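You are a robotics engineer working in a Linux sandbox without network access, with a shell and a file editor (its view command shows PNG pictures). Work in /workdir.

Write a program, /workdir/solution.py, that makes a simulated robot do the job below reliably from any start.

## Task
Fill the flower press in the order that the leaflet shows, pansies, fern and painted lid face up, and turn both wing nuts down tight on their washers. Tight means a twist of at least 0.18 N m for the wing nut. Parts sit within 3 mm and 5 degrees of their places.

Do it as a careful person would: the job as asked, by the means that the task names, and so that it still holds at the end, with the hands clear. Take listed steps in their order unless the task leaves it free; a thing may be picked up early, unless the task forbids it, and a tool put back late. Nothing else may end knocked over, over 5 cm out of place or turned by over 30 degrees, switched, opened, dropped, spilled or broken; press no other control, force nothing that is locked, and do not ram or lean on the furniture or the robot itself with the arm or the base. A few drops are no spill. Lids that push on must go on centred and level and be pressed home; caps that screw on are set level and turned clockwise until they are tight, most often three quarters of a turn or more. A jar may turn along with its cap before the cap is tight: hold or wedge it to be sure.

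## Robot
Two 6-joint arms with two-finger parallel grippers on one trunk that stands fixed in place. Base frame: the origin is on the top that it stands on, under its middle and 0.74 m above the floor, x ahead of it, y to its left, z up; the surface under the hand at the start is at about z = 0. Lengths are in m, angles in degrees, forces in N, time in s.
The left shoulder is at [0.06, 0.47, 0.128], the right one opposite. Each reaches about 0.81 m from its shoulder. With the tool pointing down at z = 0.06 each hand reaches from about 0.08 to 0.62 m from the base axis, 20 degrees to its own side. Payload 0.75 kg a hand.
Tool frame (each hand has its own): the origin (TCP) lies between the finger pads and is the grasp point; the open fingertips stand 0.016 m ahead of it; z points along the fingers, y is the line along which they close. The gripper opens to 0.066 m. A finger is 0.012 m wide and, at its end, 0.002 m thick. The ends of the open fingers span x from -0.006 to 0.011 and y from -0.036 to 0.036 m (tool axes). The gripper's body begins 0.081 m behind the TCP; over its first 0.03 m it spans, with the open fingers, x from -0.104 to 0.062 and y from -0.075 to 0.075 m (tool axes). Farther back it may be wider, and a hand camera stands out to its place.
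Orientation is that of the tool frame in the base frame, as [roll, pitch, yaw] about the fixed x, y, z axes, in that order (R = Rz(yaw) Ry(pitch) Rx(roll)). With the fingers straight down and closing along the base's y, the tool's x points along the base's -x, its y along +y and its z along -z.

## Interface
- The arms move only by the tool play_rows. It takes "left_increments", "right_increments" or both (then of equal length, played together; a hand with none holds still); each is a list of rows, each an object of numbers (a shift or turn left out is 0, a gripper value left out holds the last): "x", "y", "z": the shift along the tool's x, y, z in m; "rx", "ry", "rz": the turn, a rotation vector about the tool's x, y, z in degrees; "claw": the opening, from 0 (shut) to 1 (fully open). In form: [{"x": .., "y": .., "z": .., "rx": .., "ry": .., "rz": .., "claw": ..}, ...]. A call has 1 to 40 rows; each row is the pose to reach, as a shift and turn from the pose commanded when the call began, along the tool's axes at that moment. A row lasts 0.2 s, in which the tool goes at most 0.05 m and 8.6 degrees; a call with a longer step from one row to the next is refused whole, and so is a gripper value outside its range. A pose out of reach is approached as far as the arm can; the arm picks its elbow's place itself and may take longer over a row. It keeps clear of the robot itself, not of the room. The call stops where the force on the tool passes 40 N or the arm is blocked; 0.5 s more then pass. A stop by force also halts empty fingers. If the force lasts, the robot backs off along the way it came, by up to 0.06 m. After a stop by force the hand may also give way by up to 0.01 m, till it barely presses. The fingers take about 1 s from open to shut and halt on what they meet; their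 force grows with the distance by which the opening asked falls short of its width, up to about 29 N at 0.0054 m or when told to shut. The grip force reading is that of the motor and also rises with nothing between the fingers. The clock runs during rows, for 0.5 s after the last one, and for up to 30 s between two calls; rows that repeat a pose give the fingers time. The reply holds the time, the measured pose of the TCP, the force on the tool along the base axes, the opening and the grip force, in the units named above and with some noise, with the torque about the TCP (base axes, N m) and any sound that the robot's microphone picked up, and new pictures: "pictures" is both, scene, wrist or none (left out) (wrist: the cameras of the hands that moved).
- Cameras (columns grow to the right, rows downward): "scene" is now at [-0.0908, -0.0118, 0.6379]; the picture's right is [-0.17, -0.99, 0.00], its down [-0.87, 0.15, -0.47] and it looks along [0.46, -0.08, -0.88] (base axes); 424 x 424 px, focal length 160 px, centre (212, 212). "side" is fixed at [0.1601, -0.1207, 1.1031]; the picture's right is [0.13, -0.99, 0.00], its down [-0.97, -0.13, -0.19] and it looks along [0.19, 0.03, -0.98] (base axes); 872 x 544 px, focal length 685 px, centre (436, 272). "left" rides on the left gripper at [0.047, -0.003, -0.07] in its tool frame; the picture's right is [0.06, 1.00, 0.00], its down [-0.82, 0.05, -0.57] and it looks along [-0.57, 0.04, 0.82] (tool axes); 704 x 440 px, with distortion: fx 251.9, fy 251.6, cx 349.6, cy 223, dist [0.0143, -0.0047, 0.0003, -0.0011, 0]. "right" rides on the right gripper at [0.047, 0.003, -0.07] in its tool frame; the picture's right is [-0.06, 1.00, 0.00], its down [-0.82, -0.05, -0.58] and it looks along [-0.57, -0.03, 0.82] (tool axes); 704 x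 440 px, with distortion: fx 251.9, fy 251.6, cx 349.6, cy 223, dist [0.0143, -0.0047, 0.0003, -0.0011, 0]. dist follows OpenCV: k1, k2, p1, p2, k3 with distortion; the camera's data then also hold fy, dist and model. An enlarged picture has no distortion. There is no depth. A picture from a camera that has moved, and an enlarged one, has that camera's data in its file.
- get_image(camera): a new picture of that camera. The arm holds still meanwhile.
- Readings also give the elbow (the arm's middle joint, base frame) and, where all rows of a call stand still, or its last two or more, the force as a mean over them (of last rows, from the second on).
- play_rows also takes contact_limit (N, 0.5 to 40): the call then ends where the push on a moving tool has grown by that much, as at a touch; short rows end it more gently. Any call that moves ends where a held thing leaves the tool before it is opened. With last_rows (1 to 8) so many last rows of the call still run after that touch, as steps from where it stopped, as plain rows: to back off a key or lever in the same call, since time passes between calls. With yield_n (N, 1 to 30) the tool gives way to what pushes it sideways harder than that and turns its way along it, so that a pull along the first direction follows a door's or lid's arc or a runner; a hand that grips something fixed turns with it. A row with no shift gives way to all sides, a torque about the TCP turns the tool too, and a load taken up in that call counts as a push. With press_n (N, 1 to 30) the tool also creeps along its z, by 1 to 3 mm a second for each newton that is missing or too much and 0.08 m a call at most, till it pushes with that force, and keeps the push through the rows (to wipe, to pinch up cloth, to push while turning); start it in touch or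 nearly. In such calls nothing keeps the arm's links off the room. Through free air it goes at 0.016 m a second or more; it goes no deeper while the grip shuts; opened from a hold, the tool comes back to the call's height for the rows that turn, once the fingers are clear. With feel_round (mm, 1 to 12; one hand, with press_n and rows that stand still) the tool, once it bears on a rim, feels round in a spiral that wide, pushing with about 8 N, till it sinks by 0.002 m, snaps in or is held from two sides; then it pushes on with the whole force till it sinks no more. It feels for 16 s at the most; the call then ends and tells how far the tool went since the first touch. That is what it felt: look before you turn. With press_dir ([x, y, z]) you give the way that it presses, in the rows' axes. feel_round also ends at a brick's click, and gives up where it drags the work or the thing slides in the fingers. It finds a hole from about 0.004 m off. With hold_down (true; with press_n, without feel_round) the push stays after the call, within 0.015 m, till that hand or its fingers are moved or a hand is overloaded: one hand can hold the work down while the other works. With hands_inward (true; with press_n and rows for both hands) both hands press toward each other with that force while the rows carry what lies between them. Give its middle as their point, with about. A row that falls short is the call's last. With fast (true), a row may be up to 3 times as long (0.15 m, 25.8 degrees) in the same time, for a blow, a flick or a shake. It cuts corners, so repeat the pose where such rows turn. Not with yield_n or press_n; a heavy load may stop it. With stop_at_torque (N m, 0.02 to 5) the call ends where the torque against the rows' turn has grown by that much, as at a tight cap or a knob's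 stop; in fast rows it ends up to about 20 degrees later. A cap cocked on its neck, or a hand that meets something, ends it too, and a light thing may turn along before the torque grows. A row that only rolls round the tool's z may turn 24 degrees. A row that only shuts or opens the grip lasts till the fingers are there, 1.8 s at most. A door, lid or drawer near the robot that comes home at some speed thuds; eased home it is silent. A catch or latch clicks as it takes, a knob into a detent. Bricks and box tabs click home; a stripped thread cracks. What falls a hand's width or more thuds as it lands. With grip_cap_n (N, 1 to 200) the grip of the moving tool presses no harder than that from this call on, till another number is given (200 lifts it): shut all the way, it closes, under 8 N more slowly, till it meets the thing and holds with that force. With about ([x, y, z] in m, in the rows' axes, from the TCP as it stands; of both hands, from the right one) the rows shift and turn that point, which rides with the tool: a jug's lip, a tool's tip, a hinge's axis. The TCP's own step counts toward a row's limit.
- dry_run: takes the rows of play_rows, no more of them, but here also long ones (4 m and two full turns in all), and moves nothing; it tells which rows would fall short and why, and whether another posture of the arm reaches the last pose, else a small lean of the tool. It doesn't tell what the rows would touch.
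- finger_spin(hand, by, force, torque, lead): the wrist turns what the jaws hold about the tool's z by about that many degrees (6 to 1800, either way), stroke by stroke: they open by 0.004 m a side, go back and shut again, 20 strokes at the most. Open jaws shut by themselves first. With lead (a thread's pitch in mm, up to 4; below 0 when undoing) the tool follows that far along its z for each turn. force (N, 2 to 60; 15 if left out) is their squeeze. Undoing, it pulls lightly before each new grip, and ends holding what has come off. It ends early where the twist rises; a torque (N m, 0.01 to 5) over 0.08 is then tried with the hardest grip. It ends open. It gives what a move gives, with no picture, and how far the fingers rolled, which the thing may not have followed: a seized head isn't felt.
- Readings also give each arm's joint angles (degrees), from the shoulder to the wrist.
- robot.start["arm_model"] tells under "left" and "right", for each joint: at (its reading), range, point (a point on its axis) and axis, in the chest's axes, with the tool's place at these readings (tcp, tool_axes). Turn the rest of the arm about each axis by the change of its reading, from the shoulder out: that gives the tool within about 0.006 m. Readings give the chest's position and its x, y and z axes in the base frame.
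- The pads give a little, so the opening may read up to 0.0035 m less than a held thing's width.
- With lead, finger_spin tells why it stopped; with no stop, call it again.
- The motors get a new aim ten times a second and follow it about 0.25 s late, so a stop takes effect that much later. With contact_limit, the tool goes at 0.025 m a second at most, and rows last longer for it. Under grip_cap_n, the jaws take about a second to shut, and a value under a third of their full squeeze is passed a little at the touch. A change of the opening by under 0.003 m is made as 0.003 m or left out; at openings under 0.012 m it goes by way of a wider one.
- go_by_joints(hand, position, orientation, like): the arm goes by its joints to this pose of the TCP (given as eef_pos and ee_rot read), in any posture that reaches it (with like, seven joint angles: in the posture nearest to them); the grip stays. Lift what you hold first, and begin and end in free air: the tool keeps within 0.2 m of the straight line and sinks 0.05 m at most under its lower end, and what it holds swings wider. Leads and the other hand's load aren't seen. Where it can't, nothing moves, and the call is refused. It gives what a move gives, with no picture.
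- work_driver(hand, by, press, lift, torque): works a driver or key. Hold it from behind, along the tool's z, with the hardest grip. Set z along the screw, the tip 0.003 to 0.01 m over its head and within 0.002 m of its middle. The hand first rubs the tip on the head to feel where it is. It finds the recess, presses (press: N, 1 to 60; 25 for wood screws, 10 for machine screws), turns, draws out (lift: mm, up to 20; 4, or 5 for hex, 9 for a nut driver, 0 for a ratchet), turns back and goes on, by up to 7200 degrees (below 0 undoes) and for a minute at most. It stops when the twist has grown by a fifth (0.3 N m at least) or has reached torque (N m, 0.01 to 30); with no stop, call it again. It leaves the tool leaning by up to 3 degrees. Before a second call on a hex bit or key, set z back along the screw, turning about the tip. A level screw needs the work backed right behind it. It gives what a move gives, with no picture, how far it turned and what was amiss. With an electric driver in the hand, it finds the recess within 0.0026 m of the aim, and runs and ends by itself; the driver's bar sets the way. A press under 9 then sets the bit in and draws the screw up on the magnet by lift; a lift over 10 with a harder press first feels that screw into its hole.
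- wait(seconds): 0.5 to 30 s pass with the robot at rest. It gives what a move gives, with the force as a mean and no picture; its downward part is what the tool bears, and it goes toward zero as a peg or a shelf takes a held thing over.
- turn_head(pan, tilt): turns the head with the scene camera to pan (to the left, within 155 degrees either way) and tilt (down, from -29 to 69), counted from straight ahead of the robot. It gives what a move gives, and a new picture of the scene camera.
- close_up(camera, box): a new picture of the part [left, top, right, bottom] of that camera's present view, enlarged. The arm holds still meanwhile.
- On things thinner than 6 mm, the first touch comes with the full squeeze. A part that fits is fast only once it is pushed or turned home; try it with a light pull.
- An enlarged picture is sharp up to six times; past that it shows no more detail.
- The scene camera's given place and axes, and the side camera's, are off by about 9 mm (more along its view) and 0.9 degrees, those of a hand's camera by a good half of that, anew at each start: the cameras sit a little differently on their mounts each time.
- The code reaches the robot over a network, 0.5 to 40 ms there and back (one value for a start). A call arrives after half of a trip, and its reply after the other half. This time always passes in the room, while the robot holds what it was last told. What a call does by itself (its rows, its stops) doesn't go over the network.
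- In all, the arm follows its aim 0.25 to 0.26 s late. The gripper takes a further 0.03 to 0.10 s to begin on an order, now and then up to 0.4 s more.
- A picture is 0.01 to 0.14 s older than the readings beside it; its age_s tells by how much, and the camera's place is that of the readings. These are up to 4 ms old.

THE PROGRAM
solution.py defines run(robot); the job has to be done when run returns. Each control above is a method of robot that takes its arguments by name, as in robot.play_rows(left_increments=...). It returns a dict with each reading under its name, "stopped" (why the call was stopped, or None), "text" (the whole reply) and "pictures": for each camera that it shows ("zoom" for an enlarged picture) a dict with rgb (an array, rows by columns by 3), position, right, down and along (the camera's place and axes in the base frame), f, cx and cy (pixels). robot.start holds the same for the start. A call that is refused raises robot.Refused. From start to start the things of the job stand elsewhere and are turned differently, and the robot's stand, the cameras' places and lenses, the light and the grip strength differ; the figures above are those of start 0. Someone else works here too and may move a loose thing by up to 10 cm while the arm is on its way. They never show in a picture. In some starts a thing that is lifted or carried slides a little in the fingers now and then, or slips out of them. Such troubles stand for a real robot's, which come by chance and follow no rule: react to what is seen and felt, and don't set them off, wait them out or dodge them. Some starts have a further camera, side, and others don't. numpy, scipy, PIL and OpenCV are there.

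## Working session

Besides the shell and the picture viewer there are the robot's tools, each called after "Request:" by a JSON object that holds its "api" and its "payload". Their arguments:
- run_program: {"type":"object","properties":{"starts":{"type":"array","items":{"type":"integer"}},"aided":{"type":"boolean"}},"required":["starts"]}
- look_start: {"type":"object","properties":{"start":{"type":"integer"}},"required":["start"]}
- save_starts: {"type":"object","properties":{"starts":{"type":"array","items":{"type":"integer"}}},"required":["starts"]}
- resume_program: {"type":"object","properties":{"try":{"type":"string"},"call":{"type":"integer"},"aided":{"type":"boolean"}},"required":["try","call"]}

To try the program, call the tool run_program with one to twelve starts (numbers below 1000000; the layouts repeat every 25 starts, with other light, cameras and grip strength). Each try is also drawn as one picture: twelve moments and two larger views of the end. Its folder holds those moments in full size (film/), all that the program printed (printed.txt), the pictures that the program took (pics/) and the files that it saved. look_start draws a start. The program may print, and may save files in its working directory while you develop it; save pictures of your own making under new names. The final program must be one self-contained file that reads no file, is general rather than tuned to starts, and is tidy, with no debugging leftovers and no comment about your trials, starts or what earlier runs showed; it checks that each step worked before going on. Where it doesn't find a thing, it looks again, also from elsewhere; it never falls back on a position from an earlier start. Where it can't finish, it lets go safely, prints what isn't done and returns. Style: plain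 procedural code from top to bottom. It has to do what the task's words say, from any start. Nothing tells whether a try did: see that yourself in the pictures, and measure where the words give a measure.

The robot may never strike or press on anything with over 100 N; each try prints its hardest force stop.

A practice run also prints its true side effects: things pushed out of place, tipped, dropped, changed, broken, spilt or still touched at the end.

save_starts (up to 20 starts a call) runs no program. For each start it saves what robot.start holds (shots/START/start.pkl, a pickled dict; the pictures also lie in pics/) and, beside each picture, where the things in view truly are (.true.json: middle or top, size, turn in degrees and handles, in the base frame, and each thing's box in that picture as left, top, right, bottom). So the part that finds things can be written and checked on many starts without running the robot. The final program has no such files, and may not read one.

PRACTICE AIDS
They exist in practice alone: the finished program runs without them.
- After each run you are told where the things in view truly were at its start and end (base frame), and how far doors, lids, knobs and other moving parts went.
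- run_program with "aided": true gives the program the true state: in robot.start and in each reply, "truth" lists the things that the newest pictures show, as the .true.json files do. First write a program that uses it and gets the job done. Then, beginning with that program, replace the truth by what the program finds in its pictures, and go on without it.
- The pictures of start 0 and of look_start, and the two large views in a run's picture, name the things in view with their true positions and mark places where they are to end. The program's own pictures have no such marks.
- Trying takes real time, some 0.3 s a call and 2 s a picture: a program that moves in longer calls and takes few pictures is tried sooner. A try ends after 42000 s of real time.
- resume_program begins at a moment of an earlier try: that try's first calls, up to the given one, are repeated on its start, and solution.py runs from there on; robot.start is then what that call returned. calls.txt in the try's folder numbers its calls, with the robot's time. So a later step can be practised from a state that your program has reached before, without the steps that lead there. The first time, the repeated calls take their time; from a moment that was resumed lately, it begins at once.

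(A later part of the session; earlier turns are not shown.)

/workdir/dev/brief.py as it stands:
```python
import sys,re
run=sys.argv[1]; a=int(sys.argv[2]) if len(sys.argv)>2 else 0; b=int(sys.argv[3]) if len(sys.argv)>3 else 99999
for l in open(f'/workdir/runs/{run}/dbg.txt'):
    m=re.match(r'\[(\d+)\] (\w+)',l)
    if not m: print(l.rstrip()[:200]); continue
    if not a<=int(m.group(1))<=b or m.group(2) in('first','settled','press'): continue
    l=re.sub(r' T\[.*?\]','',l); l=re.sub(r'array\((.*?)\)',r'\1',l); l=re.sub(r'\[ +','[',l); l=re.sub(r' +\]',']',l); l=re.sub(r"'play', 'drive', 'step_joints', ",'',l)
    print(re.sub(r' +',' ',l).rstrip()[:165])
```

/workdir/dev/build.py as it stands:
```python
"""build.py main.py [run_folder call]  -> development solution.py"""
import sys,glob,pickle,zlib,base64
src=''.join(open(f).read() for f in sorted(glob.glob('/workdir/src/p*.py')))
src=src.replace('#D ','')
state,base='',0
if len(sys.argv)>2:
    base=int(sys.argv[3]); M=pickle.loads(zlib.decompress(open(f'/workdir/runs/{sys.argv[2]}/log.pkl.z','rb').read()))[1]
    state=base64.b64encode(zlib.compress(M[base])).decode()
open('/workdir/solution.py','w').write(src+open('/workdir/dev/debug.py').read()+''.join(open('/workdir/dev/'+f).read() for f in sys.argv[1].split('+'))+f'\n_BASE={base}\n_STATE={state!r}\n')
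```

```bash
cd /workdir && python3 dev/brief.py 039_start15 645 2000 | grep -v "hold\|body\|studs\|over \|dipped" | cut -c1-190
```

```text
[655] located washer [('0.85', [-148.1, 127.])]
[659] closer washer 0.74 [-147.9 127. 71.] tilt 0 roll 0 | [-148.2 126.5 71.] y-0 t0
[664] closer washer 0.74 [-147.7 127. 71.] tilt 0 roll 0 | [-148.2 126.5 71.] y-0 t0
[670] gripped l p[-144.2 127.1 85.8] yaw-0.1 z[-0.1 0.2] gap22.8 gf19.2 F[2.4 -5.9 1.3] miss [0.5 0.1 0.3] merit 0
[691] slid l p[-143.8 167.2 88.5] yaw-90.8 z[-0.1 0.4] gap22.4 gf18.8 F[4.7 -10.6 -0.4] [-143.6 171. 71.7] -90.7
[696] seated washer 0.90 0.89 [-1.4 1. -0.4] [0. 0.] | [-144. 170.5 71.] y-100 t0
[697] MARK next: put on the right washer t=1247 cpu=46
[712] located washer [('0.94', [-90.4, 179.5])]
[716] closer washer 0.94 [-85. 179.9 14.5] tilt 0 roll 0 | [-85. 179.3 15.] y-142 t180
[721] closer washer 0.94 [-85.1 179.9 14.5] tilt 0 roll 0 | [-85. 179.3 15.] y-142 t180
[725] gripped l p[-82. 180.3 29.1] yaw15.0 z[0.3 0.2] gap21.8 gf19.5 F[6.1 -10.3 3.3] miss [0.1 -0.4 0.1] merit 0.025881904510252074
[735] down l p[-13.7 108.2 29.2] yaw149.8 z[-0.4 -0.3] gap21.4 gf19.1 F[-7.6 11.3 3.3]
[738] MARK next: put on the right washer t=1326 cpu=54
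[743] located washer [('0.93', [-16.8, 104.7])]
[747] closer washer 0.95 [-11. 106.8 14.5] tilt 0 roll 0 | [-11.2 106.1 15.] y-8 t180
[754] closer washer 0.95 [-11.1 106.4 14.5] tilt 0 roll 0 | [-11.2 106.1 15.] y-8 t180
[757] gripped r p[-14.3 106.4 29.4] yaw180.0 z[-0.2 -0.2] gap22.8 gf18.8 F[-6. -10. 0.] miss [-0.2 0. 0.4] merit 1.2246467991473533e-17
[763] DROPPED washer -0.11 0.0 0.09 | [-142.6 -18.6 15.] y-99 t180
[763] SETBACK dropped on purpose
[775] seated washer 0.14 0.19 [3.7 0. 0.] [0. 0.] | [-142.6 -18.6 15.] y-99 t180
[775] SETBACK the washer is not seen in its place on the press
[784] located washer [('0.87', [-146.9, -19.6])]
[788] closer washer 0.93 [-142.2 -16.9 18.9] tilt 0 roll -0 | [-142.6 -18.6 15.] y-99 t180
[793] closer washer 0.92 [-142.3 -18.5 14.5] tilt 0 roll 0 | [-142.6 -18.6 15.] y-99 t180
[797] gripped r p[-142.6 -27.6 29.8] yaw-90.1 z[0. 21.1] gap21.4 gf19.3 F[1.9 4.2 -0.2] miss [-0.3 -0.4 1.2] merit 0.88
[807] down r p[-117.3 -58.9 29.4] yaw-135.3 z[15. 15.3] gap21.4 gf19.1 F[-1.4 -2. 6.9]
[810] MARK next: put on the right washer t=1470 cpu=73
[816] located washer [('0.94', [-113.3, -53.1])]
[820] closer washer 0.95 [-108.1 -52.3 14.5] tilt 0 roll 0 | [-108.6 -52.6 15.] y-159 t180
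[826] closer washer 0.95 [-108.4 -51.9 14.5] tilt 0 roll 0 | [-108.6 -52.6 15.] y-159 t180
[829] gripped r p[-106.1 -54.2 29.3] yaw-75.1 z[-0.4 -0.4] gap22.8 gf19.2 F[-1.1 0.2 0.7] miss [1.5 0.6 0.3] merit 0.09659258262890685
[875] slid r p[-144.6 12.3 93.3] yaw89.9 z[0.1 0.2] gap21.4 gf19.4 F[5.9 13.8 -0.1] [-144.5 12.2 73.3] 166.1
[880] seated washer 0.93 0.93 [-1.3 -1.4 -0.3] [0. 0.] | [-145.5 9.5 71.] y23 t180
[881] MARK next: put on the left wing nut t=1600 cpu=84
[886] located nut [('0.80', [-128.6, 312.2]), ('0.78', [-133.3, -130.7])]
[890] closer nut 0.78 [-130.3 311.4 22.9] tilt 0 roll 0 | [-130.6 311.4 23.] y111 t0
[895] closer nut 0.82 [-130.2 311.4 22.9] tilt 0 roll 0 | [-130.6 311.4 23.] y111 t0
[898] gripped l p[-128. 308.4 29.8] yaw-69.5 z[0.3 -0.2] gap12.9 gf20.8 F[2.5 -2.8 0.] miss [1.1 -0.2 -0.2] merit 0
[905] down l p[-149.4 267.7 29.6] yaw-134.9 z[0.9 0.6] gap12.9 gf21.0 F[-2.8 4.6 1.4]
[908] MARK next: put on the left wing nut t=1664 cpu=103
[913] located nut [('0.77', [-133.4, -130.7]), ('0.75', [-146.9, 269.4])]
[917] closer nut 0.80 [-146.7 270. 22.9] tilt 0 roll 0 | [-146.8 270.5 23.] y45 t0
[923] closer nut 0.82 [-146.3 270.3 22.9] tilt 0 roll 0 | [-146.8 270.5 23.] y45 t0
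[928] gripped l p[-142.5 273.4 31.] yaw46.2 z[0.2 0.5] gap12.9 gf21.5 F[-0.9 0.6 0.3] miss [1.7 1. 1.] merit 0
[934] DROPPED nut 0.03 0 0.082 | [-142.2 119.4 79.] y-68 t0
[934] SETBACK dropped on purpose
[946] seated nut 0.10 0.03 [0.2 0.2 5.3] [0. 0.] | [-142.2 119.4 79.] y-68 t0
[946] SETBACK the nut is not seen in its place on the press
[955] located nut [('0.78', [-133.4, -130.6])]
[959] closer nut 0.83 [-132.7 -127.9 22.9] tilt 0 roll 0 | [-132.9 -127.6 23.] y107 t0
[964] closer nut 0.79 [-133. -127.9 22.9] tilt 0 roll 0 | [-132.9 -127.6 23.] y107 t0
[970] gripped r p[-132. -130.7 30.3] yaw-73.6 z[0.1 -0.3] gap12.9 gf22.2 F[4.1 4.4 -0.1] miss [0.1 0. 0.3] merit 0
[978] unsettled [0.1 0.3] [0.6 -0.4 -0.]
[979] down r p[5.4 112.8 29.6] yaw-90.2 z[0.5 1.3] gap12.9 gf21.5 F[-12.8 -18.7 0.4]
[982] MARK next: put on the left wing nut t=1829 cpu=143
[986] located nut [('0.80', [8.4, 115.3]), ('0.67', [-142.2, 117.5])]
[990] closer nut 0.73 [-141.8 119.9 79.4] tilt 0 roll 0 | [-142.2 119.4 79.] y-68 t0
[995] closer nut 0.75 [-141.8 119.7 79.4] tilt 0 roll 0 | [-142.2 119.4 79.] y-68 t0
[998] gripped l p[-139.9 115.6 87.] yaw-67.4 z[0.1 -0.2] gap12.9 gf21.4 F[-1.9 5.3 -0.1] miss [0.8 -1.3 0.5] merit 0
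[1004] DROPPED nut 0.14 0.07 0.03 | [-211.9 227.6 10.] y-97 t0
[1004] SETBACK dropped on purpose
[1016] seated nut 0.08 0.04 [-0.1 -0. 5.7] [-0. -0.] | [-211.9 227.6 10.] y-97 t0
[1016] SETBACK the nut is not seen in its place on the press
[1025] located nut [('0.84', [-218.2, 223.7]), ('0.81', [8. , 115.3])]
[1029] closer nut 0.83 [-212. 227.5 9.9] tilt 0 roll 0 | [-211.9 227.6 10.] y-97 t0
[1034] closer nut 0.87 [-211.6 227.6 9.9] tilt 0 roll 0 | [-211.9 227.6 10.] y-97 t0
[1038] gripped l p[-210.3 225. 17.1] yaw-96.9 z[-0.1 0.3] gap12.9 gf21.3 F[0.1 -2.9 -0.5] miss [1.7 0.4 0.1] merit 0
[1042] seated washer 0.95 0.93 [-1.6 0.9 -0.4] [0. 0.] | [-144. 170.5 71.] y-100 t0
[1058] seated nut 0.97 0.74 [-0.6 0.1 4.7] [0. 0.] | [-144. 169.5 89.] y-92 t0
[1059] MARK next: tighten the left wing nut t=1982 cpu=186
[1077] seated nut 0.98 0.71 [-0.6 -0.8 3.4] [-0.1 -0.] | [-144. 169.5 89.] y-91 t0
[1083] straddled l p[-143. 168.9 95.9] yaw87.8 z[0. 0.1] gap50.0 gf0.0 F[-0.1 0.5 -1.9] q5 -152 | [-144. 169.5 89.] y-91 t0 | [-143.3 89.4 50.] y91 t0
[1091] drifted [0.7 0.8 -2.7]
[1095] drifted [-0.5 0.8 -3.]
[1099] drifted [0.2 1.9 -4.3]
[1104] drifted [-1.6 0.9 -2.8]
[1118] drifted [-0.3 1.1 -1.7]
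[1118] run down l p[-143.3 168.1 96.2] yaw36.9 z[0. 0.2] gap48.3 gf0.0 F[-1.9 4.5 -2.2] q5 -102 | [-141. 169.4 85.] y-142 t0 | [-141.3 89.4 50.] y90 t0
[1125] seated nut 0.91 0.71 [-0.8 0.6 1.4] [-0. 0.1] | [-141. 169.4 85.] y-142 t0
[1128] straddled l p[-139.8 169.2 95.] yaw38.3 z[0.2 -0.1] gap50.3 gf0.2 F[3.1 -4.9 0.3] q5 -103 | [-141. 169.4 85.] y-142 t0 | [-141.3 89.4 50.] y90 t0
[1142] STOPPED ['roll', 'run_down', 'screw_down', 'next_step', 'do_job'] stopped in row 11 (left hand): the torque grew by the amount asked; the commanded pose is
[1142] run down l p[-140.1 169.8 96.1] yaw178.3 z[0.1 0.] gap17.7 gf2.4 F[-0.3 1.7 0.3] q5 117 | [-138. 169.4 83.] y-139 t0 | [-139.3 89.4 50.] y89 t0
[1149] seated nut 0.90 0.68 [-0.7 1.1 0.1] [-0.1 0.1] | [-138. 169.4 83.] y-139 t0
[1153] straddled l p[-136.6 170.1 93.9] yaw41.1 z[-0.2 0.1] gap49.6 gf0.0 F[0.2 -1.7 -0.7] q5 -105 | [-138. 169.4 83.] y-139 t0 | [-139.3 89.4 50.] y89 t0
[1158] hub friction 0.03 l p[-137.6 170. 94.5] yaw41.0 z[-0.6 0.1] gap12.9 gf32.8 F[-2.9 6.6 0.5] q5 -104 | [-138. 169.4 83.] y-139 t0 | [-140.3 89.4 50.] y89 t0
[1168] twisted [0.0, 0.03, -0.01, 0.12, 0.19, 0.21, 0.24, 0.25, 0.24, 0.31, 0.32] l p[-137.6 170.1 94.6] yaw-57.6 z[-0.6 0.2] gap11.9 gf32.9 F[-1.2 5.2 -0.7] q5 -6 |
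[1176] MARK next: put on the right wing nut t=2218 cpu=193
[1180] located nut [('0.78', [8.3, 115.5])]
[1184] closer nut 0.77 [5.9 116.7 22.9] tilt 0 roll 0 | [5.8 116. 23.] y96 t0
[1189] closer nut 0.81 [5.6 116.6 22.9] tilt 0 roll 0 | [5.8 116. 23.] y96 t0
[1193] gripped l p[5.5 113.5 29.3] yaw-84.1 z[-0.5 0.3] gap12.9 gf22.1 F[-1.6 1.8 -0.3] miss [-0.4 -0.1 -0.7] merit 0
[1202] unsettled [-0.9 0.9] [0.1 0.8 -0.1]
[1204] down l p[-39.5 49.7 29.8] yaw89.8 z[-0.1 -1.5] gap12.9 gf22.3 F[-4.8 8. 0.9]
[1207] MARK next: put on the right wing nut t=2293 cpu=211
[1211] located nut [('0.77', [-39.9, 43.3])]
[1215] closer nut 0.82 [-40. 45.2 22.9] tilt 0 roll 0 | [-40.4 45.2 23.] y-90 t0
[1222] closer nut 0.83 [-40. 45.2 22.9] tilt 0 roll 0 | [-40.4 45.2 23.] y-90 t0
[1226] gripped r p[-40.4 42.1 29.5] yaw-90.0 z[-0.1 -0.4] gap12.9 gf20.9 F[1.4 3.4 0.6] miss [-0.4 -0.1 -0.5] merit 0
[1233] DROPPED nut -0.122 0.0 0.07 | [-140.6 -31.6 23.] y90 t0
[1233] SETBACK dropped on purpose
[1244] seated nut 0.13 0.03 [0.7 -0.3 5.2] [0. -0.] | [-140.6 -31.6 23.] y90 t0
[1244] SETBACK the nut is not seen in its place on the press
[1252] located nut [('0.77', [-140.7, -34.1])]
[1256] closer nut 0.84 [-140.3 -31.5 22.9] tilt 0 roll 0 | [-140.6 -31.6 23.] y90 t0
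[1262] closer nut 0.78 [-140.3 -31.8 22.9] tilt 0 roll 0 | [-140.6 -31.6 23.] y90 t0
[1268] gripped r p[-139.9 -35.1 29.4] yaw-90.9 z[-0.3 -0.7] gap12.9 gf22.2 F[1. 1.4 -0.8] miss [0.4 -0.2 -0.6] merit 0
[1275] DROPPED nut -0.05 -0.05 0.07 | [-90.4 40.3 23.] y1 t0
[1275] SETBACK dropped on purpose
[1287] seated nut 0.14 0.04 [0.7 0.1 5.9] [0. -0.] | [-90.4 40.3 23.] y1 t0
[1287] SETBACK the nut is not seen in its place on the press
[1316] located nut [('0.86', [-90.1, 36.9]), ('0.61', [77.4, 232.5])]
[1317] MARK next: put on the right wing nut t=2563 cpu=288
[1319] nuts []
[1323] closer press filled to layer 8 0.91 [-138.9 89.8 41.2] tilt 0 roll 0 | [-140.3 89.4 50.] y89 t0
[1328] closer press filled to layer 8 0.91 [-138.8 89.2 41.2] tilt 0 roll 0 | [-140.3 89.4 50.] y89 t0
[1332] gripped l p[-139.2 92.9 34.] yaw89.1 z[-0.2 -0.3] gap53.4 gf22.8 F[0.6 -0.9 -0.4] miss [-0.4 0.8 -0.] merit 0.0
[1340] down l p[-146. 208.4 35.2] yaw90.1 z[-0.2 -0.9] gap53.4 gf22.8 F[-1.3 3.2 -0.8]
[1343] MARK next: put on the right wing nut t=2621 cpu=307
[1347] nuts [('0.69', [-90. , 38.3], 0)]
[1352] closer nut 0.85 [-90.5 40.9 22.9] tilt 0 roll 0 | [-90.4 40.3 23.] y1 t0
[1358] closer nut 0.82 [-90.4 40.7 22.9] tilt 0 roll 0 | [-90.4 40.3 23.] y1 t0
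[1363] gripped r p[-86.9 40.8 29.5] yaw-0.4 z[-0.4 0.3] gap12.9 gf21.5 F[5.7 10.7 5.6] miss [0.5 0.1 -0.5] merit 0
[1370] down r p[-124.9 -121.5 30.5] yaw43.4 z[-0.9 -0.7] gap12.9 gf21.2 F[-0.6 -1.1 3.6]
[1373] MARK next: put on the right wing nut t=2694 cpu=324
[1377] nuts [('0.76', [-127.5, -127.1], 0)]
[1381] closer press filled to layer 8 0.89 [-146.2 205.2 41.2] tilt 0 roll 0 | [-146.9 204.5 50.] y90 t0
[1386] closer press filled to layer 8 0.84 [-146.2 226.9 41.2] tilt 0 roll 0 | [-146.9 204.5 50.] y90 t0
[1390] gripped l p[-146.9 203.9 34.3] yaw89.8 z[-0.1 -0.4] gap53.4 gf22.9 F[0.4 -0.7 0.] miss [-0.6 -1. 0.3] merit 0.2
[1397] unsettled [-0.6 -1.3] [0.2 -0.2 0.3]
[1398] down l p[-146.1 69.3 33.9] yaw90.0 z[0.4 -0.4] gap53.4 gf22.2 F[0.5 -1.9 0.8]
[1401] MARK next: put on the right wing nut t=2757 cpu=345
[1405] located nut [('0.78', [-127.5, -127.])]
[1409] closer nut 0.82 [-127. -124.1 22.9] tilt 0 roll 0 | [-126.8 -123.6 23.] y45 t0
[1414] closer nut 0.81 [-127.1 -124. 22.9] tilt 0 roll 0 | [-126.8 -123.6 23.] y45 t0
[1418] gripped r p[-124.9 -122.2 29.7] yaw44.3 z[-0.5 -0.2] gap12.9 gf21.6 F[1. 0.9 0.1] miss [0.1 -0.3 -0.3] merit 0
[1422] seated washer 0.94 0.95 [-1.3 -0. -0.1] [0. 0.] | [-146.5 -9.5 71.] y23 t180
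[1445] seated nut 0.96 0.77 [-0.5 0.9 3.7] [0. -0.] | [-145.5 -10.5 89.] y90 t0
[1446] MARK next: tighten the right wing nut t=2839 cpu=362
[1464] seated nut 0.94 0.79 [-0.7 -0.2 5.3] [0. -0.] | [-145.5 -10.5 89.] y90 t0
[1468] straddled r p[-144.7 -7.6 94.1] yaw90.2 z[0.2 0.2] gap50.0 gf0.0 F[2.4 4.1 0.6] q5 -29 | [-145.5 -10.5 89.] y90 t0 | [-146.3 69.5 50.] y91 t0
[1480] drifted [-1.6 -1.1 -2.1]
[1485] drifted [1.2 -0.5 -3.]
[1489] drifted [0.4 -0.4 -3.3]
[1502] drifted [-0. -1. -1.9]
[1506] drifted [-0.8 -1.5 -2.4]
[1510] drifted [-1.7 -2.5 -3.2]
[1519] drifted [-0. -1. -2.1]
[1519] run down r p[-145. -7.3 96.6] yaw163.1 z[-0.2 -0.5] gap48.3 gf0.1 F[3.6 7.4 2.1] q5 -102 | [-146.5 -10.5 83.] y155 t1 | [-147.3 69.5 51.] y90 t1
[1526] seated nut 0.92 0.71 [-0.9 -1.4 0.7] [-0. -0.1] | [-146.5 -10.5 83.] y155 t1
[1529] straddled r p[-147.1 -9.6 94.9] yaw153.9 z[0. -0.1] gap50.3 gf0.1 F[0.9 -1.5 -2.5] q5 -92 | [-146.5 -10.5 83.] y155 t1 | [-147.3 69.5 51.] y90 t1
[1534] hub friction 0.02 r p[-147.5 -10.3 95.5] yaw153.8 z[-0.2 -0.2] gap12.9 gf32.7 F[-0.2 0.8 0.1] q5 -92 | [-146.5 -10.5 83.] y155 t1 | [-147.3 69.5 51.] y90 t1
[1555] twisted [0.0, -0.0, 0.04, 0.09, 0.02, 0.01, 0.04, 0.08, 0.13, 0.07, 0.09, 0.17, 0.12, 0.2, 0.17, 0.19, 0.24, 0.27, 0.29, 0.24, 0.32, 0.31] r p[-146.7 -11.7 95
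[1563] MARK next: make sure that the left wing nut has stayed tight t=3052 cpu=368
[1580] seated nut 0.84 0.69 [-1. 0.9 -0.3] [0.1 0.1] | [-147.1 150.5 82.] y150 t0
[1583] straddled l p[-146.3 149.8 96.3] yaw-29.9 z[0. -0.] gap50.0 gf0.1 F[-2.1 5.1 -3.4] q5 -36 | [-147.1 150.5 82.] y150 t0 | [-146.3 69.5 50.] y91 t0
[1587] drifted [-0.4 0.9 -2.3]
[1588] hub friction 0.04 l p[-145. 149.1 96.9] yaw-30.0 z[0.3 -0.3] gap12.6 gf31.9 F[-2.5 4.1 0.4] q5 -36 | [-147.1 149.5 82.] y150 t0 | [-146.3 69.5 50.] y91 t0
[1591] not tight [0.0, -0.05, -0.08, 0.14] l p[-145.2 148.1 98.7] yaw-59.4 z[0.3 -0.6] gap5.1 gf32.4 F[-1.3 1.3 0.3] q5 -6 | [-147.1 150.5 82.] y133 t0 | [-146.3 70.
[1598] seated nut 0.86 0.70 [-0.9 1.4 0.4] [0. 0.1] | [-147.1 150.5 82.] y133 t0
[1600] straddled l p[-145.7 149.7 95.6] yaw-46.4 z[0.1 -0.1] gap49.6 gf0.1 F[1.8 -2.9 -0.8] q5 -19 | [-147.1 150.5 82.] y133 t0 | [-146.3 70.5 50.] y91 t0
[1605] hub friction 0.02 l p[-145.6 149.7 95.9] yaw-46.5 z[0.2 -0.1] gap12.6 gf33.2 F[2.1 -4.3 0.7] q5 -19 | [-147.1 150.5 82.] y133 t0 | [-146.3 70.5 50.] y91 t0
[1611] twisted [0.0, 0.03, -0.01, 0.27, 0.28, 0.31, 0.31] l p[-145.3 149.6 96.2] yaw-104.9 z[0.2 -0.2] gap12.2 gf32.6 F[-1.1 3.8 0.3] q5 39 | [-145.1 150.5 82.] y106
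[1619] MARK next: end t=3148 cpu=374
```

```bash
cd /workdir && rm -rf dev/src_040 && cp -r src dev/src_040 && python3 dev/build.py m0.py && python3 -c "import ast;ast.parse(open('solution.py').read())"
```

```text
(no output)
```

Request:
{"api": "run_program", "payload": {"starts": [20,21,22,23,24,26,28,31,34,40,41,25], "aided": true}}

```text
start 20: the program ran to its end; ended at 1855 s after 1051 calls; force stops 0; side effects: none; picture: runs/040_start20/film.png
truly, at the start (base frame, m): flower press base middle [0.446, -0.181, 0.05], turned -171.0 degrees; corrugated card middle [0.398, 0.026, 0.023], turned -180.0 degrees; pansy blotter middle [0.399, -0.37, 0.023], turned -180.0 degrees; felt pad middle [0.399, -0.286, 0.023], turned -180.0 degrees; corrugated card middle [0.397, 0.194, 0.023], turned -180.0 degrees; fern blotter middle [0.398, 0.11, 0.023], turned -180.0 degrees; felt pad middle [0.397, 0.278, 0.023], turned -180.0 degrees; corrugated card middle [0.4, -0.538, 0.023], turned -180.0 degrees; painted press lid middle [0.4, -0.454, 0.027], turned -180.0 degrees; thick washer middle [0.308, -0.035, 0.023], turned 90.0 degrees; thick washer middle [0.309, -0.225, 0.023], turned 90.0 degrees; wing nut middle [0.257, 0.122, 0.02], turned -137.0 degrees; wing nut middle [0.215, -0.235, 0.02], turned -2.0 degrees; flower press project board middle [0.378, -0.13, 0.011], turned -90.0 degrees; red cloth weight middle [0.663, 0.238, 0.05], turned 90.0 degrees; folded baby t-shirt middle [0.696, 0.238, 0.03], turned 91.0 degrees
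truly, at the end (base frame, m): flower press base middle [0.234, -0.018, 0.05], turned -94.0 degrees; corrugated card middle [0.234, -0.018, 0.032], turned 86.0 degrees; pansy blotter middle [0.234, -0.019, 0.036], turned -94.0 degrees; felt pad middle [0.234, -0.019, 0.04], turned -94.0 degrees; corrugated card middle [0.235, -0.017, 0.044], turned 86.0 degrees; fern blotter middle [0.234, -0.017, 0.048], turned -94.0 degrees; felt pad middle [0.234, -0.017, 0.052], turned -95.0 degrees; corrugated card middle [0.235, -0.018, 0.056], turned -94.0 degrees; painted press lid middle [0.234, -0.018, 0.064], turned -94.0 degrees; thick washer middle [0.24, 0.062, 0.071], turned -4.0 degrees; thick washer middle [0.229, -0.097, 0.071], turned 176.0 degrees; wing nut middle [0.24, 0.062, 0.083], turned 74.0 degrees; wing nut middle [0.228, -0.098, 0.083], turned -69.0 degrees; dress form middle [0.65, 0.62, 0.424], turned to -0.0 degrees (shut 0.0, open 360.0)
truly, parts that move: dress form turns from 0 (shut) to 360 (open) degrees: -0 at the start, -0 to -0 on the way, -0 at the end
calls 1052 cpu 155 setbacks 2

start 21: the program ran to its end; ended at 1572 s after 883 calls; force stops 0; side effects: none; picture: runs/040_start21/film.png
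truly, at the start (base frame, m): flower press base middle [0.362, -0.132, 0.05], turned -163.0 degrees; corrugated card middle [0.382, 0.009, 0.023], turned -178.0 degrees; pansy blotter middle [0.393, -0.387, 0.023], turned -178.0 degrees; felt pad middle [0.391, -0.303, 0.023], turned -178.0 degrees; corrugated card middle [0.378, 0.177, 0.023], turned -178.0 degrees; fern blotter middle [0.38, 0.093, 0.023], turned -178.0 degrees; felt pad middle [0.376, 0.261, 0.023], turned -178.0 degrees; corrugated card middle [0.397, -0.555, 0.023], turned -178.0 degrees; painted press lid middle [0.395, -0.471, 0.027], turned -178.0 degrees; thick washer middle [0.294, -0.054, 0.023], turned 92.0 degrees; thick washer middle [0.299, -0.244, 0.023], turned 92.0 degrees; wing nut middle [0.227, -0.277, 0.02], turned -109.0 degrees; wing nut middle [0.237, -0.007, 0.02], turned 128.0 degrees; flower press project board middle [0.367, -0.147, 0.011], turned -88.0 degrees; red cloth weight middle [0.663, 0.238, 0.05], turned 90.0 degrees; flower press leaflet middle [0.715, -0.116, 0.133], turned -88.0 degrees
truly, at the end (base frame, m): flower press base middle [0.221, 0.004, 0.05], turned -91.0 degrees; corrugated card middle [0.222, 0.005, 0.044], turned 89.0 degrees; pansy blotter middle [0.222, 0.004, 0.036], turned -91.0 degrees; felt pad middle [0.222, 0.004, 0.052], turned -91.0 degrees; corrugated card middle [0.221, 0.005, 0.032], turned 89.0 degrees; fern blotter middle [0.222, 0.004, 0.048], turned -91.0 degrees; felt pad middle [0.222, 0.004, 0.04], turned 89.0 degrees; corrugated card middle [0.222, 0.004, 0.056], turned -91.0 degrees; painted press lid middle [0.221, 0.003, 0.064], turned -91.0 degrees; thick washer middle [0.222, 0.085, 0.071], turned -2.0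 degrees; thick washer middle [0.221, -0.075, 0.071], turned 179.0 degrees; wing nut middle [0.22, -0.076, 0.083], turned -52.0 degrees; wing nut middle [0.222, 0.084, 0.083], turned 124.0 degrees; dress form middle [0.65, 0.62, 0.424], turned to -0.0 degrees (shut 0.0, open 360.0)
truly, parts that move: dress form turns from 0 (shut) to 360 (open) degrees: -0 at the start, -0 to -0 on the way, -0 at the end
calls 884 cpu 108 setbacks 0

start 22: the program ran to its end; ended at 1661 s after 939 calls; force stops 0; side effects: none; picture: runs/040_start22/film.png
truly, at the start (base frame, m): flower press base middle [0.442, -0.12, 0.05], turned -140.0 degrees; corrugated card middle [0.382, 0.044, 0.023], turned -180.0 degrees; pansy blotter middle [0.384, -0.352, 0.023], turned -180.0 degrees; felt pad middle [0.383, -0.268, 0.023], turned -180.0 degrees; corrugated card middle [0.382, 0.212, 0.023], turned -180.0 degrees; fern blotter middle [0.382, 0.128, 0.023], turned -180.0 degrees; felt pad middle [0.382, 0.296, 0.023], turned -180.0 degrees; corrugated card middle [0.384, -0.52, 0.023], turned -180.0 degrees; painted press lid middle [0.384, -0.436, 0.027], turned -180.0 degrees; thick washer middle [0.293, -0.018, 0.023], turned 90.0 degrees; thick washer middle [0.293, -0.208, 0.023], turned 90.0 degrees; wing nut middle [0.201, -0.186, 0.02], turned 130.0 degrees; wing nut middle [0.234, -0.023, 0.02], turned -43.0 degrees; flower press project board middle [0.363, -0.112, 0.011], turned -90.0 degrees; red cloth weight middle [0.663, 0.238, 0.05], turned 90.0 degrees; folded baby t-shirt middle [0.696, 0.238, 0.03], turned 91.0 degrees
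truly, at the end (base frame, m): flower press base middle [0.213, -0.014, 0.05], turned -93.0 degrees; corrugated card middle [0.213, -0.014, 0.032], turned -93.0 degrees; pansy blotter middle [0.213, -0.015, 0.036], turned -94.0 degrees; felt pad middle [0.212, -0.015, 0.04], turned -93.0 degrees; corrugated card middle [0.212, -0.014, 0.044], turned 87.0 degrees; fern blotter middle [0.213, -0.014, 0.048], turned -93.0 degrees; felt pad middle [0.213, -0.014, 0.052], turned 87.0 degrees; corrugated card middle [0.213, -0.015, 0.056], turned -93.0 degrees; painted press lid middle [0.212, -0.015, 0.064], turned -93.0 degrees; thick washer middle [0.217, 0.065, 0.071], turned -3.0 degrees; thick washer middle [0.208, -0.094, 0.071], turned 177.0 degrees; wing nut middle [0.208, -0.094, 0.083], turned -94.0 degrees; wing nut middle [0.217, 0.065, 0.083], turned -106.0 degrees; dress form middle [0.65, 0.62, 0.424], turned to -0.0 degrees (shut 0.0, open 360.0)
truly, parts that move: dress form turns from 0 (shut) to 360 (open) degrees: -0 at the start, -0 to -0 on the way, -0 at the end
calls 940 cpu 122 setbacks 0

start 23: the program ran to its end; ended at 1444 s after 760 calls; force stops 0; side effects: none; picture: runs/040_start23/film.png
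truly, at the start (base frame, m): flower press base middle [0.439, -0.068, 0.05], turned -15.0 degrees; corrugated card middle [0.362, 0.113, 0.023], turned -177.0 degrees; pansy blotter middle [0.382, -0.282, 0.023], turned -177.0 degrees; felt pad middle [0.378, -0.198, 0.023], turned -177.0 degrees; corrugated card middle [0.354, 0.281, 0.023], turned -177.0 degrees; fern blotter middle [0.358, 0.197, 0.023], turned -177.0 degrees; felt pad middle [0.349, 0.365, 0.023], turned -177.0 degrees; corrugated card middle [0.391, -0.45, 0.023], turned -177.0 degrees; painted press lid middle [0.387, -0.366, 0.027], turned -177.0 degrees; thick washer middle [0.275, 0.048, 0.023], turned 93.0 degrees; thick washer middle [0.285, -0.142, 0.023], turned 93.0 degrees; wing nut middle [0.25, 0.007, 0.02], turned 2.0 degrees; wing nut middle [0.236, -0.203, 0.02], turned 16.0 degrees; flower press project board middle [0.35, -0.044, 0.011], turned -87.0 degrees; flower press leaflet middle [0.699, 0.009, 0.133], turned -87.0 degrees; red cloth weight middle [0.663, 0.338, 0.05], turned 90.0 degrees
truly, at the end (base frame, m): flower press base middle [0.203, -0.01, 0.05], turned -87.0 degrees; corrugated card middle [0.203, -0.009, 0.032], turned 93.0 degrees; pansy blotter middle [0.203, -0.011, 0.036], turned -87.0 degrees; felt pad middle [0.204, -0.011, 0.04], turned -87.0 degrees; corrugated card middle [0.203, -0.009, 0.044], turned -87.0 degrees; fern blotter middle [0.203, -0.009, 0.048], turned -88.0 degrees; felt pad middle [0.203, -0.009, 0.052], turned 92.0 degrees; corrugated card middle [0.391, -0.45, 0.023], turned -177.0 degrees; painted press lid middle [0.387, -0.366, 0.027], turned -177.0 degrees; thick washer middle [0.275, 0.048, 0.023], turned 93.0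 degrees; thick washer middle [0.285, -0.142, 0.023], turned 93.0 degrees; wing nut middle [0.204, 0.204, 0.023], turned 73.0 degrees; wing nut middle [0.216, -0.259, 0.023], turned 158.0 degrees
Not done: put on layer 6 (felt).
calls 761 cpu 109 setbacks 12

start 24: the program ran to its end; ended at 1664 s after 950 calls; force stops 0; side effects: none; picture: runs/040_start24/film.png
truly, at the start (base frame, m): flower press base middle [0.481, -0.083, 0.05], turned 24.0 degrees; corrugated card middle [0.4, 0.062, 0.023], turned 179.0 degrees; pansy blotter middle [0.392, -0.334, 0.023], turned 179.0 degrees; felt pad middle [0.393, -0.25, 0.023], turned 179.0 degrees; corrugated card middle [0.403, 0.23, 0.023], turned 179.0 degrees; fern blotter middle [0.401, 0.146, 0.023], turned 179.0 degrees; felt pad middle [0.405, 0.314, 0.023], turned 179.0 degrees; corrugated card middle [0.388, -0.502, 0.023], turned 179.0 degrees; painted press lid middle [0.39, -0.418, 0.027], turned 179.0 degrees; thick washer middle [0.308, 0.002, 0.023], turned 89.0 degrees; thick washer middle [0.305, -0.188, 0.023], turned 89.0 degrees; wing nut middle [0.26, -0.047, 0.02], turned -68.0 degrees; wing nut middle [0.249, -0.108, 0.02], turned 105.0 degrees; flower press project board middle [0.376, -0.094, 0.011], turned -91.0 degrees; red cloth weight middle [0.663, 0.238, 0.05], turned 90.0 degrees; flower press leaflet middle [0.738, -0.111, 0.133], turned -90.0 degrees
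truly, at the end (base frame, m): flower press base middle [0.241, 0.011, 0.05], turned 87.0 degrees; corrugated card middle [0.241, 0.01, 0.032], turned -93.0 degrees; pansy blotter middle [0.241, 0.012, 0.036], turned -93.0 degrees; felt pad middle [0.241, 0.011, 0.04], turned -93.0 degrees; corrugated card middle [0.241, 0.012, 0.044], turned 87.0 degrees; fern blotter middle [0.241, 0.011, 0.048], turned -93.0 degrees; felt pad middle [0.241, 0.012, 0.052], turned 87.0 degrees; corrugated card middle [0.241, 0.012, 0.056], turned -93.0 degrees; painted press lid middle [0.241, 0.011, 0.064], turned -93.0 degrees; thick washer middle [0.244, 0.091, 0.071], turned -3.0 degrees; thick washer middle [0.237, -0.069, 0.071], turned 176.0 degrees; wing nut middle [0.245, 0.091, 0.083], turned 111.0 degrees; wing nut middle [0.237, -0.069, 0.083], turned 127.0 degrees; dress form middle [0.65, 0.62, 0.424], turned to -0.0 degrees (shut 0.0, open 360.0)
truly, parts that move: dress form turns from 0 (shut) to 360 (open) degrees: -0 at the start, -0 to -0 on the way, -0 at the end
calls 951 cpu 122 setbacks 0

start 26: the program ran to its end; ended at 64 s after 76 calls; force stops 0; side effects: none; picture: runs/040_start26/film.png
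truly, at the start (base frame, m): flower press base middle [0.471, -0.064, 0.05], turned -35.0 degrees; corrugated card middle [0.395, 0.066, 0.023], turned -180.0 degrees; pansy blotter middle [0.395, -0.33, 0.023], turned 180.0 degrees; felt pad middle [0.395, -0.246, 0.023], turned -180.0 degrees; corrugated card middle [0.395, 0.234, 0.023], turned -180.0 degrees; fern blotter middle [0.395, 0.15, 0.023], turned 180.0 degrees; felt pad middle [0.395, 0.318, 0.023], turned 180.0 degrees; corrugated card middle [0.395, -0.498, 0.023], turned -180.0 degrees; painted press lid middle [0.395, -0.414, 0.027], turned 180.0 degrees; thick washer middle [0.305, 0.005, 0.023], turned 90.0 degrees; thick washer middle [0.305, -0.185, 0.023], turned 90.0 degrees; wing nut middle [0.235, -0.296, 0.02], turned -39.0 degrees; wing nut middle [0.246, -0.011, 0.02], turned 86.0 degrees; flower press project board middle [0.375, -0.09, 0.011], turned -90.0 degrees; red cloth weight middle [0.663, 0.238, 0.05], turned 90.0 degrees; flower press leaflet middle [0.725, -0.104, 0.133], turned -93.0 degrees
truly, at the end (base frame, m): flower press base middle [0.471, -0.064, 0.05], turned -35.0 degrees; corrugated card middle [0.395, 0.066, 0.023], turned -180.0 degrees; pansy blotter middle [0.395, -0.33, 0.023], turned 180.0 degrees; felt pad middle [0.395, -0.246, 0.023], turned -180.0 degrees; corrugated card middle [0.395, 0.234, 0.023], turned -180.0 degrees; fern blotter middle [0.395, 0.15, 0.023], turned 180.0 degrees; felt pad middle [0.395, 0.318, 0.023], turned 180.0 degrees; corrugated card middle [0.395, -0.498, 0.023], turned -180.0 degrees; painted press lid middle [0.395, -0.414, 0.027], turned 180.0 degrees; thick washer middle [0.305, 0.005, 0.023], turned 90.0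 degrees; thick washer middle [0.305, -0.185, 0.023], turned 90.0 degrees; wing nut middle [0.235, -0.296, 0.02], turned -39.0 degrees; wing nut middle [0.246, -0.011, 0.02], turned 86.0 degrees
truly, parts that move: dress form turns from 0 (shut) to 360 (open) degrees: -0 at the start, -0 to -0 on the way, -0 at the end
Not done: put on layer 1 (card).
calls 77 cpu 2 setbacks 12

start 28: the program ran to its end; ended at 1638 s after 935 calls; force stops 0; side effects: none; picture: runs/040_start28/film.png
truly, at the start (base frame, m): flower press base middle [0.456, -0.029, 0.05], turned 15.0 degrees; corrugated card middle [0.397, 0.066, 0.023], turned -180.0 degrees; pansy blotter middle [0.398, -0.33, 0.023], turned -180.0 degrees; felt pad middle [0.398, -0.246, 0.023], turned -180.0 degrees; corrugated card middle [0.397, 0.234, 0.023], turned -180.0 degrees; fern blotter middle [0.397, 0.15, 0.023], turned -180.0 degrees; felt pad middle [0.397, 0.318, 0.023], turned -180.0 degrees; corrugated card middle [0.398, -0.498, 0.023], turned -180.0 degrees; painted press lid middle [0.398, -0.414, 0.027], turned -180.0 degrees; thick washer middle [0.307, 0.004, 0.023], turned 90.0 degrees; thick washer middle [0.308, -0.186, 0.023], turned 90.0 degrees; wing nut middle [0.253, 0.196, 0.02], turned 13.0 degrees; wing nut middle [0.215, 0.007, 0.02], turned -131.0 degrees; flower press project board middle [0.377, -0.09, 0.011], turned -90.0 degrees; red cloth weight middle [0.663, 0.238, 0.05], turned 90.0 degrees; flower press leaflet middle [0.727, -0.108, 0.133], turned -90.0 degrees
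truly, at the end (base frame, m): flower press base middle [0.235, -0.01, 0.05], turned 90.0 degrees; corrugated card middle [0.235, -0.01, 0.032], turned 90.0 degrees; pansy blotter middle [0.235, -0.011, 0.036], turned -90.0 degrees; felt pad middle [0.235, -0.01, 0.04], turned -90.0 degrees; corrugated card middle [0.235, -0.01, 0.044], turned 90.0 degrees; fern blotter middle [0.235, -0.009, 0.048], turned -90.0 degrees; felt pad middle [0.235, -0.01, 0.052], turned 90.0 degrees; corrugated card middle [0.235, -0.011, 0.056], turned -90.0 degrees; painted press lid middle [0.235, -0.009, 0.064], turned -91.0 degrees; thick washer middle [0.236, 0.071, 0.071], turned -1.0 degrees; thick washer middle [0.234, -0.089, 0.071], turned 179.0 degrees; wing nut middle [0.236, 0.07, 0.083], turned 133.0 degrees; wing nut middle [0.235, -0.09, 0.083], turned -97.0 degrees; dress form middle [0.65, 0.62, 0.424], turned to -0.0 degrees (shut 0.0, open 360.0)
truly, parts that move: dress form turns from 0 (shut) to 360 (open) degrees: -0 at the start, -0 to -0 on the way, -0 at the end
calls 936 cpu 134 setbacks 1

start 31: the program ran to its end; ended at 2478 s after 1450 calls; force stops 0; side effects: none; picture: runs/040_start31/film.png
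truly, at the start (base frame, m): flower press base middle [0.467, -0.102, 0.05], turned 118.0 degrees; corrugated card middle [0.374, 0.042, 0.023], turned -179.0 degrees; pansy blotter middle [0.377, -0.354, 0.023], turned -179.0 degrees; felt pad middle [0.377, -0.27, 0.023], turned -179.0 degrees; corrugated card middle [0.372, 0.21, 0.023], turned -179.0 degrees; fern blotter middle [0.373, 0.126, 0.023], turned -179.0 degrees; felt pad middle [0.371, 0.294, 0.023], turned -179.0 degrees; corrugated card middle [0.379, -0.522, 0.023], turned -179.0 degrees; painted press lid middle [0.378, -0.438, 0.027], turned -179.0 degrees; thick washer middle [0.284, -0.02, 0.023], turned 91.0 degrees; thick washer middle [0.286, -0.21, 0.023], turned 91.0 degrees; wing nut middle [0.215, -0.039, 0.02], turned 12.0 degrees; wing nut middle [0.189, -0.221, 0.02], turned 170.0 degrees; flower press project board middle [0.355, -0.115, 0.011], turned -89.0 degrees; red cloth weight middle [0.663, 0.238, 0.05], turned 90.0 degrees; flower press leaflet middle [0.713, -0.096, 0.133], turned -82.0 degrees
truly, at the end (base frame, m): flower press base middle [0.208, 0.0, 0.05], turned 88.0 degrees; corrugated card middle [0.208, 0.0, 0.032], turned -92.0 degrees; pansy blotter middle [0.208, 0.0, 0.036], turned -92.0 degrees; felt pad middle [0.208, 0.0, 0.04], turned -92.0 degrees; corrugated card middle [0.208, 0.001, 0.044], turned 88.0 degrees; fern blotter middle [0.207, 0.001, 0.048], turned -92.0 degrees; felt pad middle [0.208, 0.001, 0.052], turned 88.0 degrees; corrugated card middle [0.208, 0.0, 0.056], turned -92.0 degrees; painted press lid middle [0.207, -0.001, 0.064], turned -92.0 degrees; thick washer middle [0.211, 0.079, 0.071], turned -3.0 degrees; thick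 washer middle [0.205, -0.08, 0.071], turned -175.0 degrees; wing nut middle [0.21, 0.08, 0.083], turned 124.0 degrees; wing nut middle [0.205, -0.08, 0.083], turned -44.0 degrees; dress form middle [0.65, 0.62, 0.424], turned to -0.0 degrees (shut 0.0, open 360.0)
truly, parts that move: dress form turns from 0 (shut) to 360 (open) degrees: -0 at the start, -0 to -0 on the way, -0 at the end
calls 1451 cpu 163 setbacks 7

start 34: the program ran to its end; ended at 1746 s after 996 calls; force stops 2, the hardest at 40 N; side effects: none; picture: runs/040_start34/film.png
truly, at the start (base frame, m): flower press base middle [0.378, -0.04, 0.05], turned -161.0 degrees; corrugated card middle [0.39, 0.117, 0.023], turned -179.0 degrees; pansy blotter middle [0.395, -0.279, 0.023], turned -179.0 degrees; felt pad middle [0.394, -0.195, 0.023], turned -179.0 degrees; corrugated card middle [0.388, 0.285, 0.023], turned -179.0 degrees; fern blotter middle [0.389, 0.201, 0.023], turned -179.0 degrees; felt pad middle [0.387, 0.369, 0.023], turned -179.0 degrees; corrugated card middle [0.397, -0.447, 0.023], turned -179.0 degrees; painted press lid middle [0.396, -0.363, 0.027], turned -179.0 degrees; thick washer middle [0.301, 0.055, 0.023], turned 91.0 degrees; thick washer middle [0.304, -0.135, 0.023], turned 91.0 degrees; wing nut middle [0.224, -0.111, 0.02], turned 38.0 degrees; wing nut middle [0.259, -0.371, 0.02], turned -57.0 degrees; flower press project board middle [0.372, -0.04, 0.011], turned -89.0 degrees; flower press leaflet middle [0.716, 0.0, 0.133], turned -97.0 degrees; red cloth weight middle [0.663, 0.338, 0.05], turned 90.0 degrees
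truly, at the end (base frame, m): flower press base middle [0.232, 0.003, 0.05], turned -90.0 degrees; corrugated card middle [0.232, 0.002, 0.032], turned -90.0 degrees; pansy blotter middle [0.232, 0.003, 0.036], turned -90.0 degrees; felt pad middle [0.232, 0.003, 0.04], turned -90.0 degrees; corrugated card middle [0.232, 0.004, 0.044], turned -90.0 degrees; fern blotter middle [0.231, 0.004, 0.048], turned -90.0 degrees; felt pad middle [0.231, 0.003, 0.052], turned 90.0 degrees; corrugated card middle [0.231, 0.003, 0.056], turned -90.0 degrees; painted press lid middle [0.231, 0.003, 0.064], turned -90.0 degrees; thick washer middle [0.231, 0.083, 0.071], turned 1.0 degrees; thick washer middle [0.232, -0.076, 0.071], turned -180.0 degrees; wing nut middle [0.232, 0.083, 0.083], turned 115.0 degrees; wing nut middle [0.232, -0.077, 0.083], turned -29.0 degrees
calls 997 cpu 139 setbacks 2

start 40: the program ran to its end; ended at 1736 s after 964 calls; force stops 0; side effects: none; picture: runs/040_start40/film.png
truly, at the start (base frame, m): flower press base middle [0.443, -0.094, 0.05], turned 69.0 degrees; corrugated card middle [0.399, 0.064, 0.023], turned -180.0 degrees; pansy blotter middle [0.4, -0.332, 0.023], turned -180.0 degrees; felt pad middle [0.4, -0.248, 0.023], turned -180.0 degrees; corrugated card middle [0.399, 0.232, 0.023], turned -180.0 degrees; fern blotter middle [0.399, 0.148, 0.023], turned -180.0 degrees; felt pad middle [0.398, 0.316, 0.023], turned -180.0 degrees; corrugated card middle [0.401, -0.5, 0.023], turned -180.0 degrees; painted press lid middle [0.401, -0.416, 0.027], turned -180.0 degrees; thick washer middle [0.309, 0.003, 0.023], turned 90.0 degrees; thick washer middle [0.31, -0.187, 0.023], turned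 90.0 degrees; wing nut middle [0.231, 0.078, 0.02], turned -77.0 degrees; wing nut middle [0.314, -0.032, 0.02], turned -18.0 degrees; flower press project board middle [0.38, -0.092, 0.011], turned -90.0 degrees; red cloth weight middle [0.663, 0.238, 0.05], turned 90.0 degrees; flower press leaflet middle [0.702, -0.101, 0.133], turned -88.0 degrees
truly, at the end (base frame, m): flower press base middle [0.239, 0.009, 0.05], turned 91.0 degrees; corrugated card middle [0.239, 0.01, 0.032], turned 91.0 degrees; pansy blotter middle [0.239, 0.011, 0.036], turned -89.0 degrees; felt pad middle [0.239, 0.009, 0.04], turned 91.0 degrees; corrugated card middle [0.239, 0.011, 0.044], turned 91.0 degrees; fern blotter middle [0.239, 0.009, 0.048], turned -89.0 degrees; felt pad middle [0.239, 0.009, 0.052], turned 91.0 degrees; corrugated card middle [0.239, 0.01, 0.056], turned -89.0 degrees; painted press lid middle [0.239, 0.01, 0.064], turned -89.0 degrees; thick washer middle [0.238, 0.089, 0.071], turned 0.0 degrees; thick washer middle [0.24, -0.07, 0.071], turned -179.0 degrees; wing nut middle [0.238, 0.089, 0.083], turned 136.0 degrees; wing nut middle [0.24, -0.071, 0.083], turned 147.0 degrees; dress form middle [0.65, 0.62, 0.424], turned to -0.0 degrees (shut 0.0, open 360.0)
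truly, parts that move: dress form turns from 0 (shut) to 360 (open) degrees: -0 at the start, -0 to -0 on the way, -0 at the end
calls 965 cpu 143 setbacks 1

start 41: the program ran to its end; ended at 1570 s after 890 calls; force stops 0; side effects: none; picture: runs/040_start41/film.png
truly, at the start (base frame, m): flower press base middle [0.438, -0.091, 0.05], turned -20.0 degrees; corrugated card middle [0.375, 0.008, 0.023], turned -178.0 degrees; pansy blotter middle [0.387, -0.388, 0.023], turned -178.0 degrees; felt pad middle [0.384, -0.304, 0.023], turned -178.0 degrees; corrugated card middle [0.369, 0.176, 0.023], turned -178.0 degrees; fern blotter middle [0.372, 0.092, 0.023], turned -178.0 degrees; felt pad middle [0.367, 0.26, 0.023], turned -178.0 degrees; corrugated card middle [0.392, -0.556, 0.023], turned -178.0 degrees; painted press lid middle [0.389, -0.472, 0.027], turned -178.0 degrees; thick washer middle [0.286, -0.056, 0.023], turned 92.0 degrees; thick washer middle [0.292, -0.246, 0.023], turned 92.0 degrees; wing nut middle [0.255, -0.269, 0.02], turned -121.0 degrees; wing nut middle [0.24, -0.002, 0.02], turned 167.0 degrees; flower press project board middle [0.359, -0.148, 0.011], turned -88.0 degrees; red cloth weight middle [0.663, 0.238, 0.05], turned 90.0 degrees
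truly, at the end (base frame, m): flower press base middle [0.21, 0.007, 0.05], turned -89.0 degrees; corrugated card middle [0.21, 0.006, 0.032], turned 91.0 degrees; pansy blotter middle [0.209, 0.007, 0.036], turned -89.0 degrees; felt pad middle [0.209, 0.007, 0.04], turned 90.0 degrees; corrugated card middle [0.211, 0.006, 0.044], turned -89.0 degrees; fern blotter middle [0.21, 0.007, 0.048], turned -89.0 degrees; felt pad middle [0.21, 0.007, 0.052], turned -89.0 degrees; corrugated card middle [0.209, 0.006, 0.056], turned -90.0 degrees; painted press lid middle [0.209, 0.007, 0.064], turned -89.0 degrees; thick washer middle [0.21, 0.086, 0.071], turned 0.0 degrees; thick washer middle [0.211, -0.073, 0.071], turned -180.0 degrees; wing nut middle [0.211, -0.073, 0.083], turned -108.0 degrees; wing nut middle [0.209, 0.087, 0.083], turned 75.0 degrees; dress form middle [0.65, 0.62, 0.424], turned to -0.0 degrees (shut 0.0, open 360.0)
truly, parts that move: dress form turns from 0 (shut) to 360 (open) degrees: -0 at the start, -0 to -0 on the way, -0 at the end
calls 891 cpu 110 setbacks 0

start 25: the program ran to its end; ended at 1787 s after 1001 calls; force stops 0; side effects: none; picture: runs/040_start25/film.png
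truly, at the start (base frame, m): flower press base middle [0.438, -0.142, 0.05], turned 125.0 degrees; corrugated card middle [0.398, 0.015, 0.023], turned -180.0 degrees; pansy blotter middle [0.398, -0.381, 0.023], turned -180.0 degrees; felt pad middle [0.398, -0.297, 0.023], turned -180.0 degrees; corrugated card middle [0.398, 0.183, 0.023], turned -180.0 degrees; fern blotter middle [0.398, 0.099, 0.023], turned -180.0 degrees; felt pad middle [0.397, 0.267, 0.023], turned -180.0 degrees; corrugated card middle [0.399, -0.549, 0.023], turned -180.0 degrees; painted press lid middle [0.398, -0.465, 0.027], turned -180.0 degrees; thick washer middle [0.308, -0.046, 0.023], turned 90.0 degrees; thick washer middle [0.308, -0.236, 0.023], turned 90.0 degrees; wing nut middle [0.257, -0.189, 0.02], turned -97.0 degrees; wing nut middle [0.251, -0.259, 0.02], turned 125.0 degrees; flower press project board middle [0.378, -0.141, 0.011], turned -90.0 degrees
truly, at the end (base frame, m): flower press base middle [0.231, 0.004, 0.05], turned 89.0 degrees; corrugated card middle [0.231, 0.004, 0.044], turned 88.0 degrees; pansy blotter middle [0.231, 0.004, 0.036], turned -91.0 degrees; felt pad middle [0.231, 0.004, 0.04], turned -91.0 degrees; corrugated card middle [0.231, 0.004, 0.032], turned 89.0 degrees; fern blotter middle [0.231, 0.004, 0.048], turned -92.0 degrees; felt pad middle [0.231, 0.004, 0.052], turned 88.0 degrees; corrugated card middle [0.231, 0.004, 0.056], turned -92.0 degrees; painted press lid middle [0.231, 0.003, 0.064], turned -92.0 degrees; thick washer middle [0.233, 0.084, 0.071], turned 5.0 degrees; thick washer middle [0.229, -0.076, 0.071], turned 178.0 degrees; wing nut middle [0.233, 0.084, 0.083], turned 108.0 degrees; wing nut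 middle [0.229, -0.076, 0.083], turned 124.0 degrees; dress form middle [0.65, 0.62, 0.424], turned to -0.0 degrees (shut 0.0, open 360.0)
truly, parts that move: dress form turns from 0 (shut) to 360 (open) degrees: -0 at the start, -0 to -0 on the way, -0 at the end
calls 1002 cpu 139 setbacks 2
```

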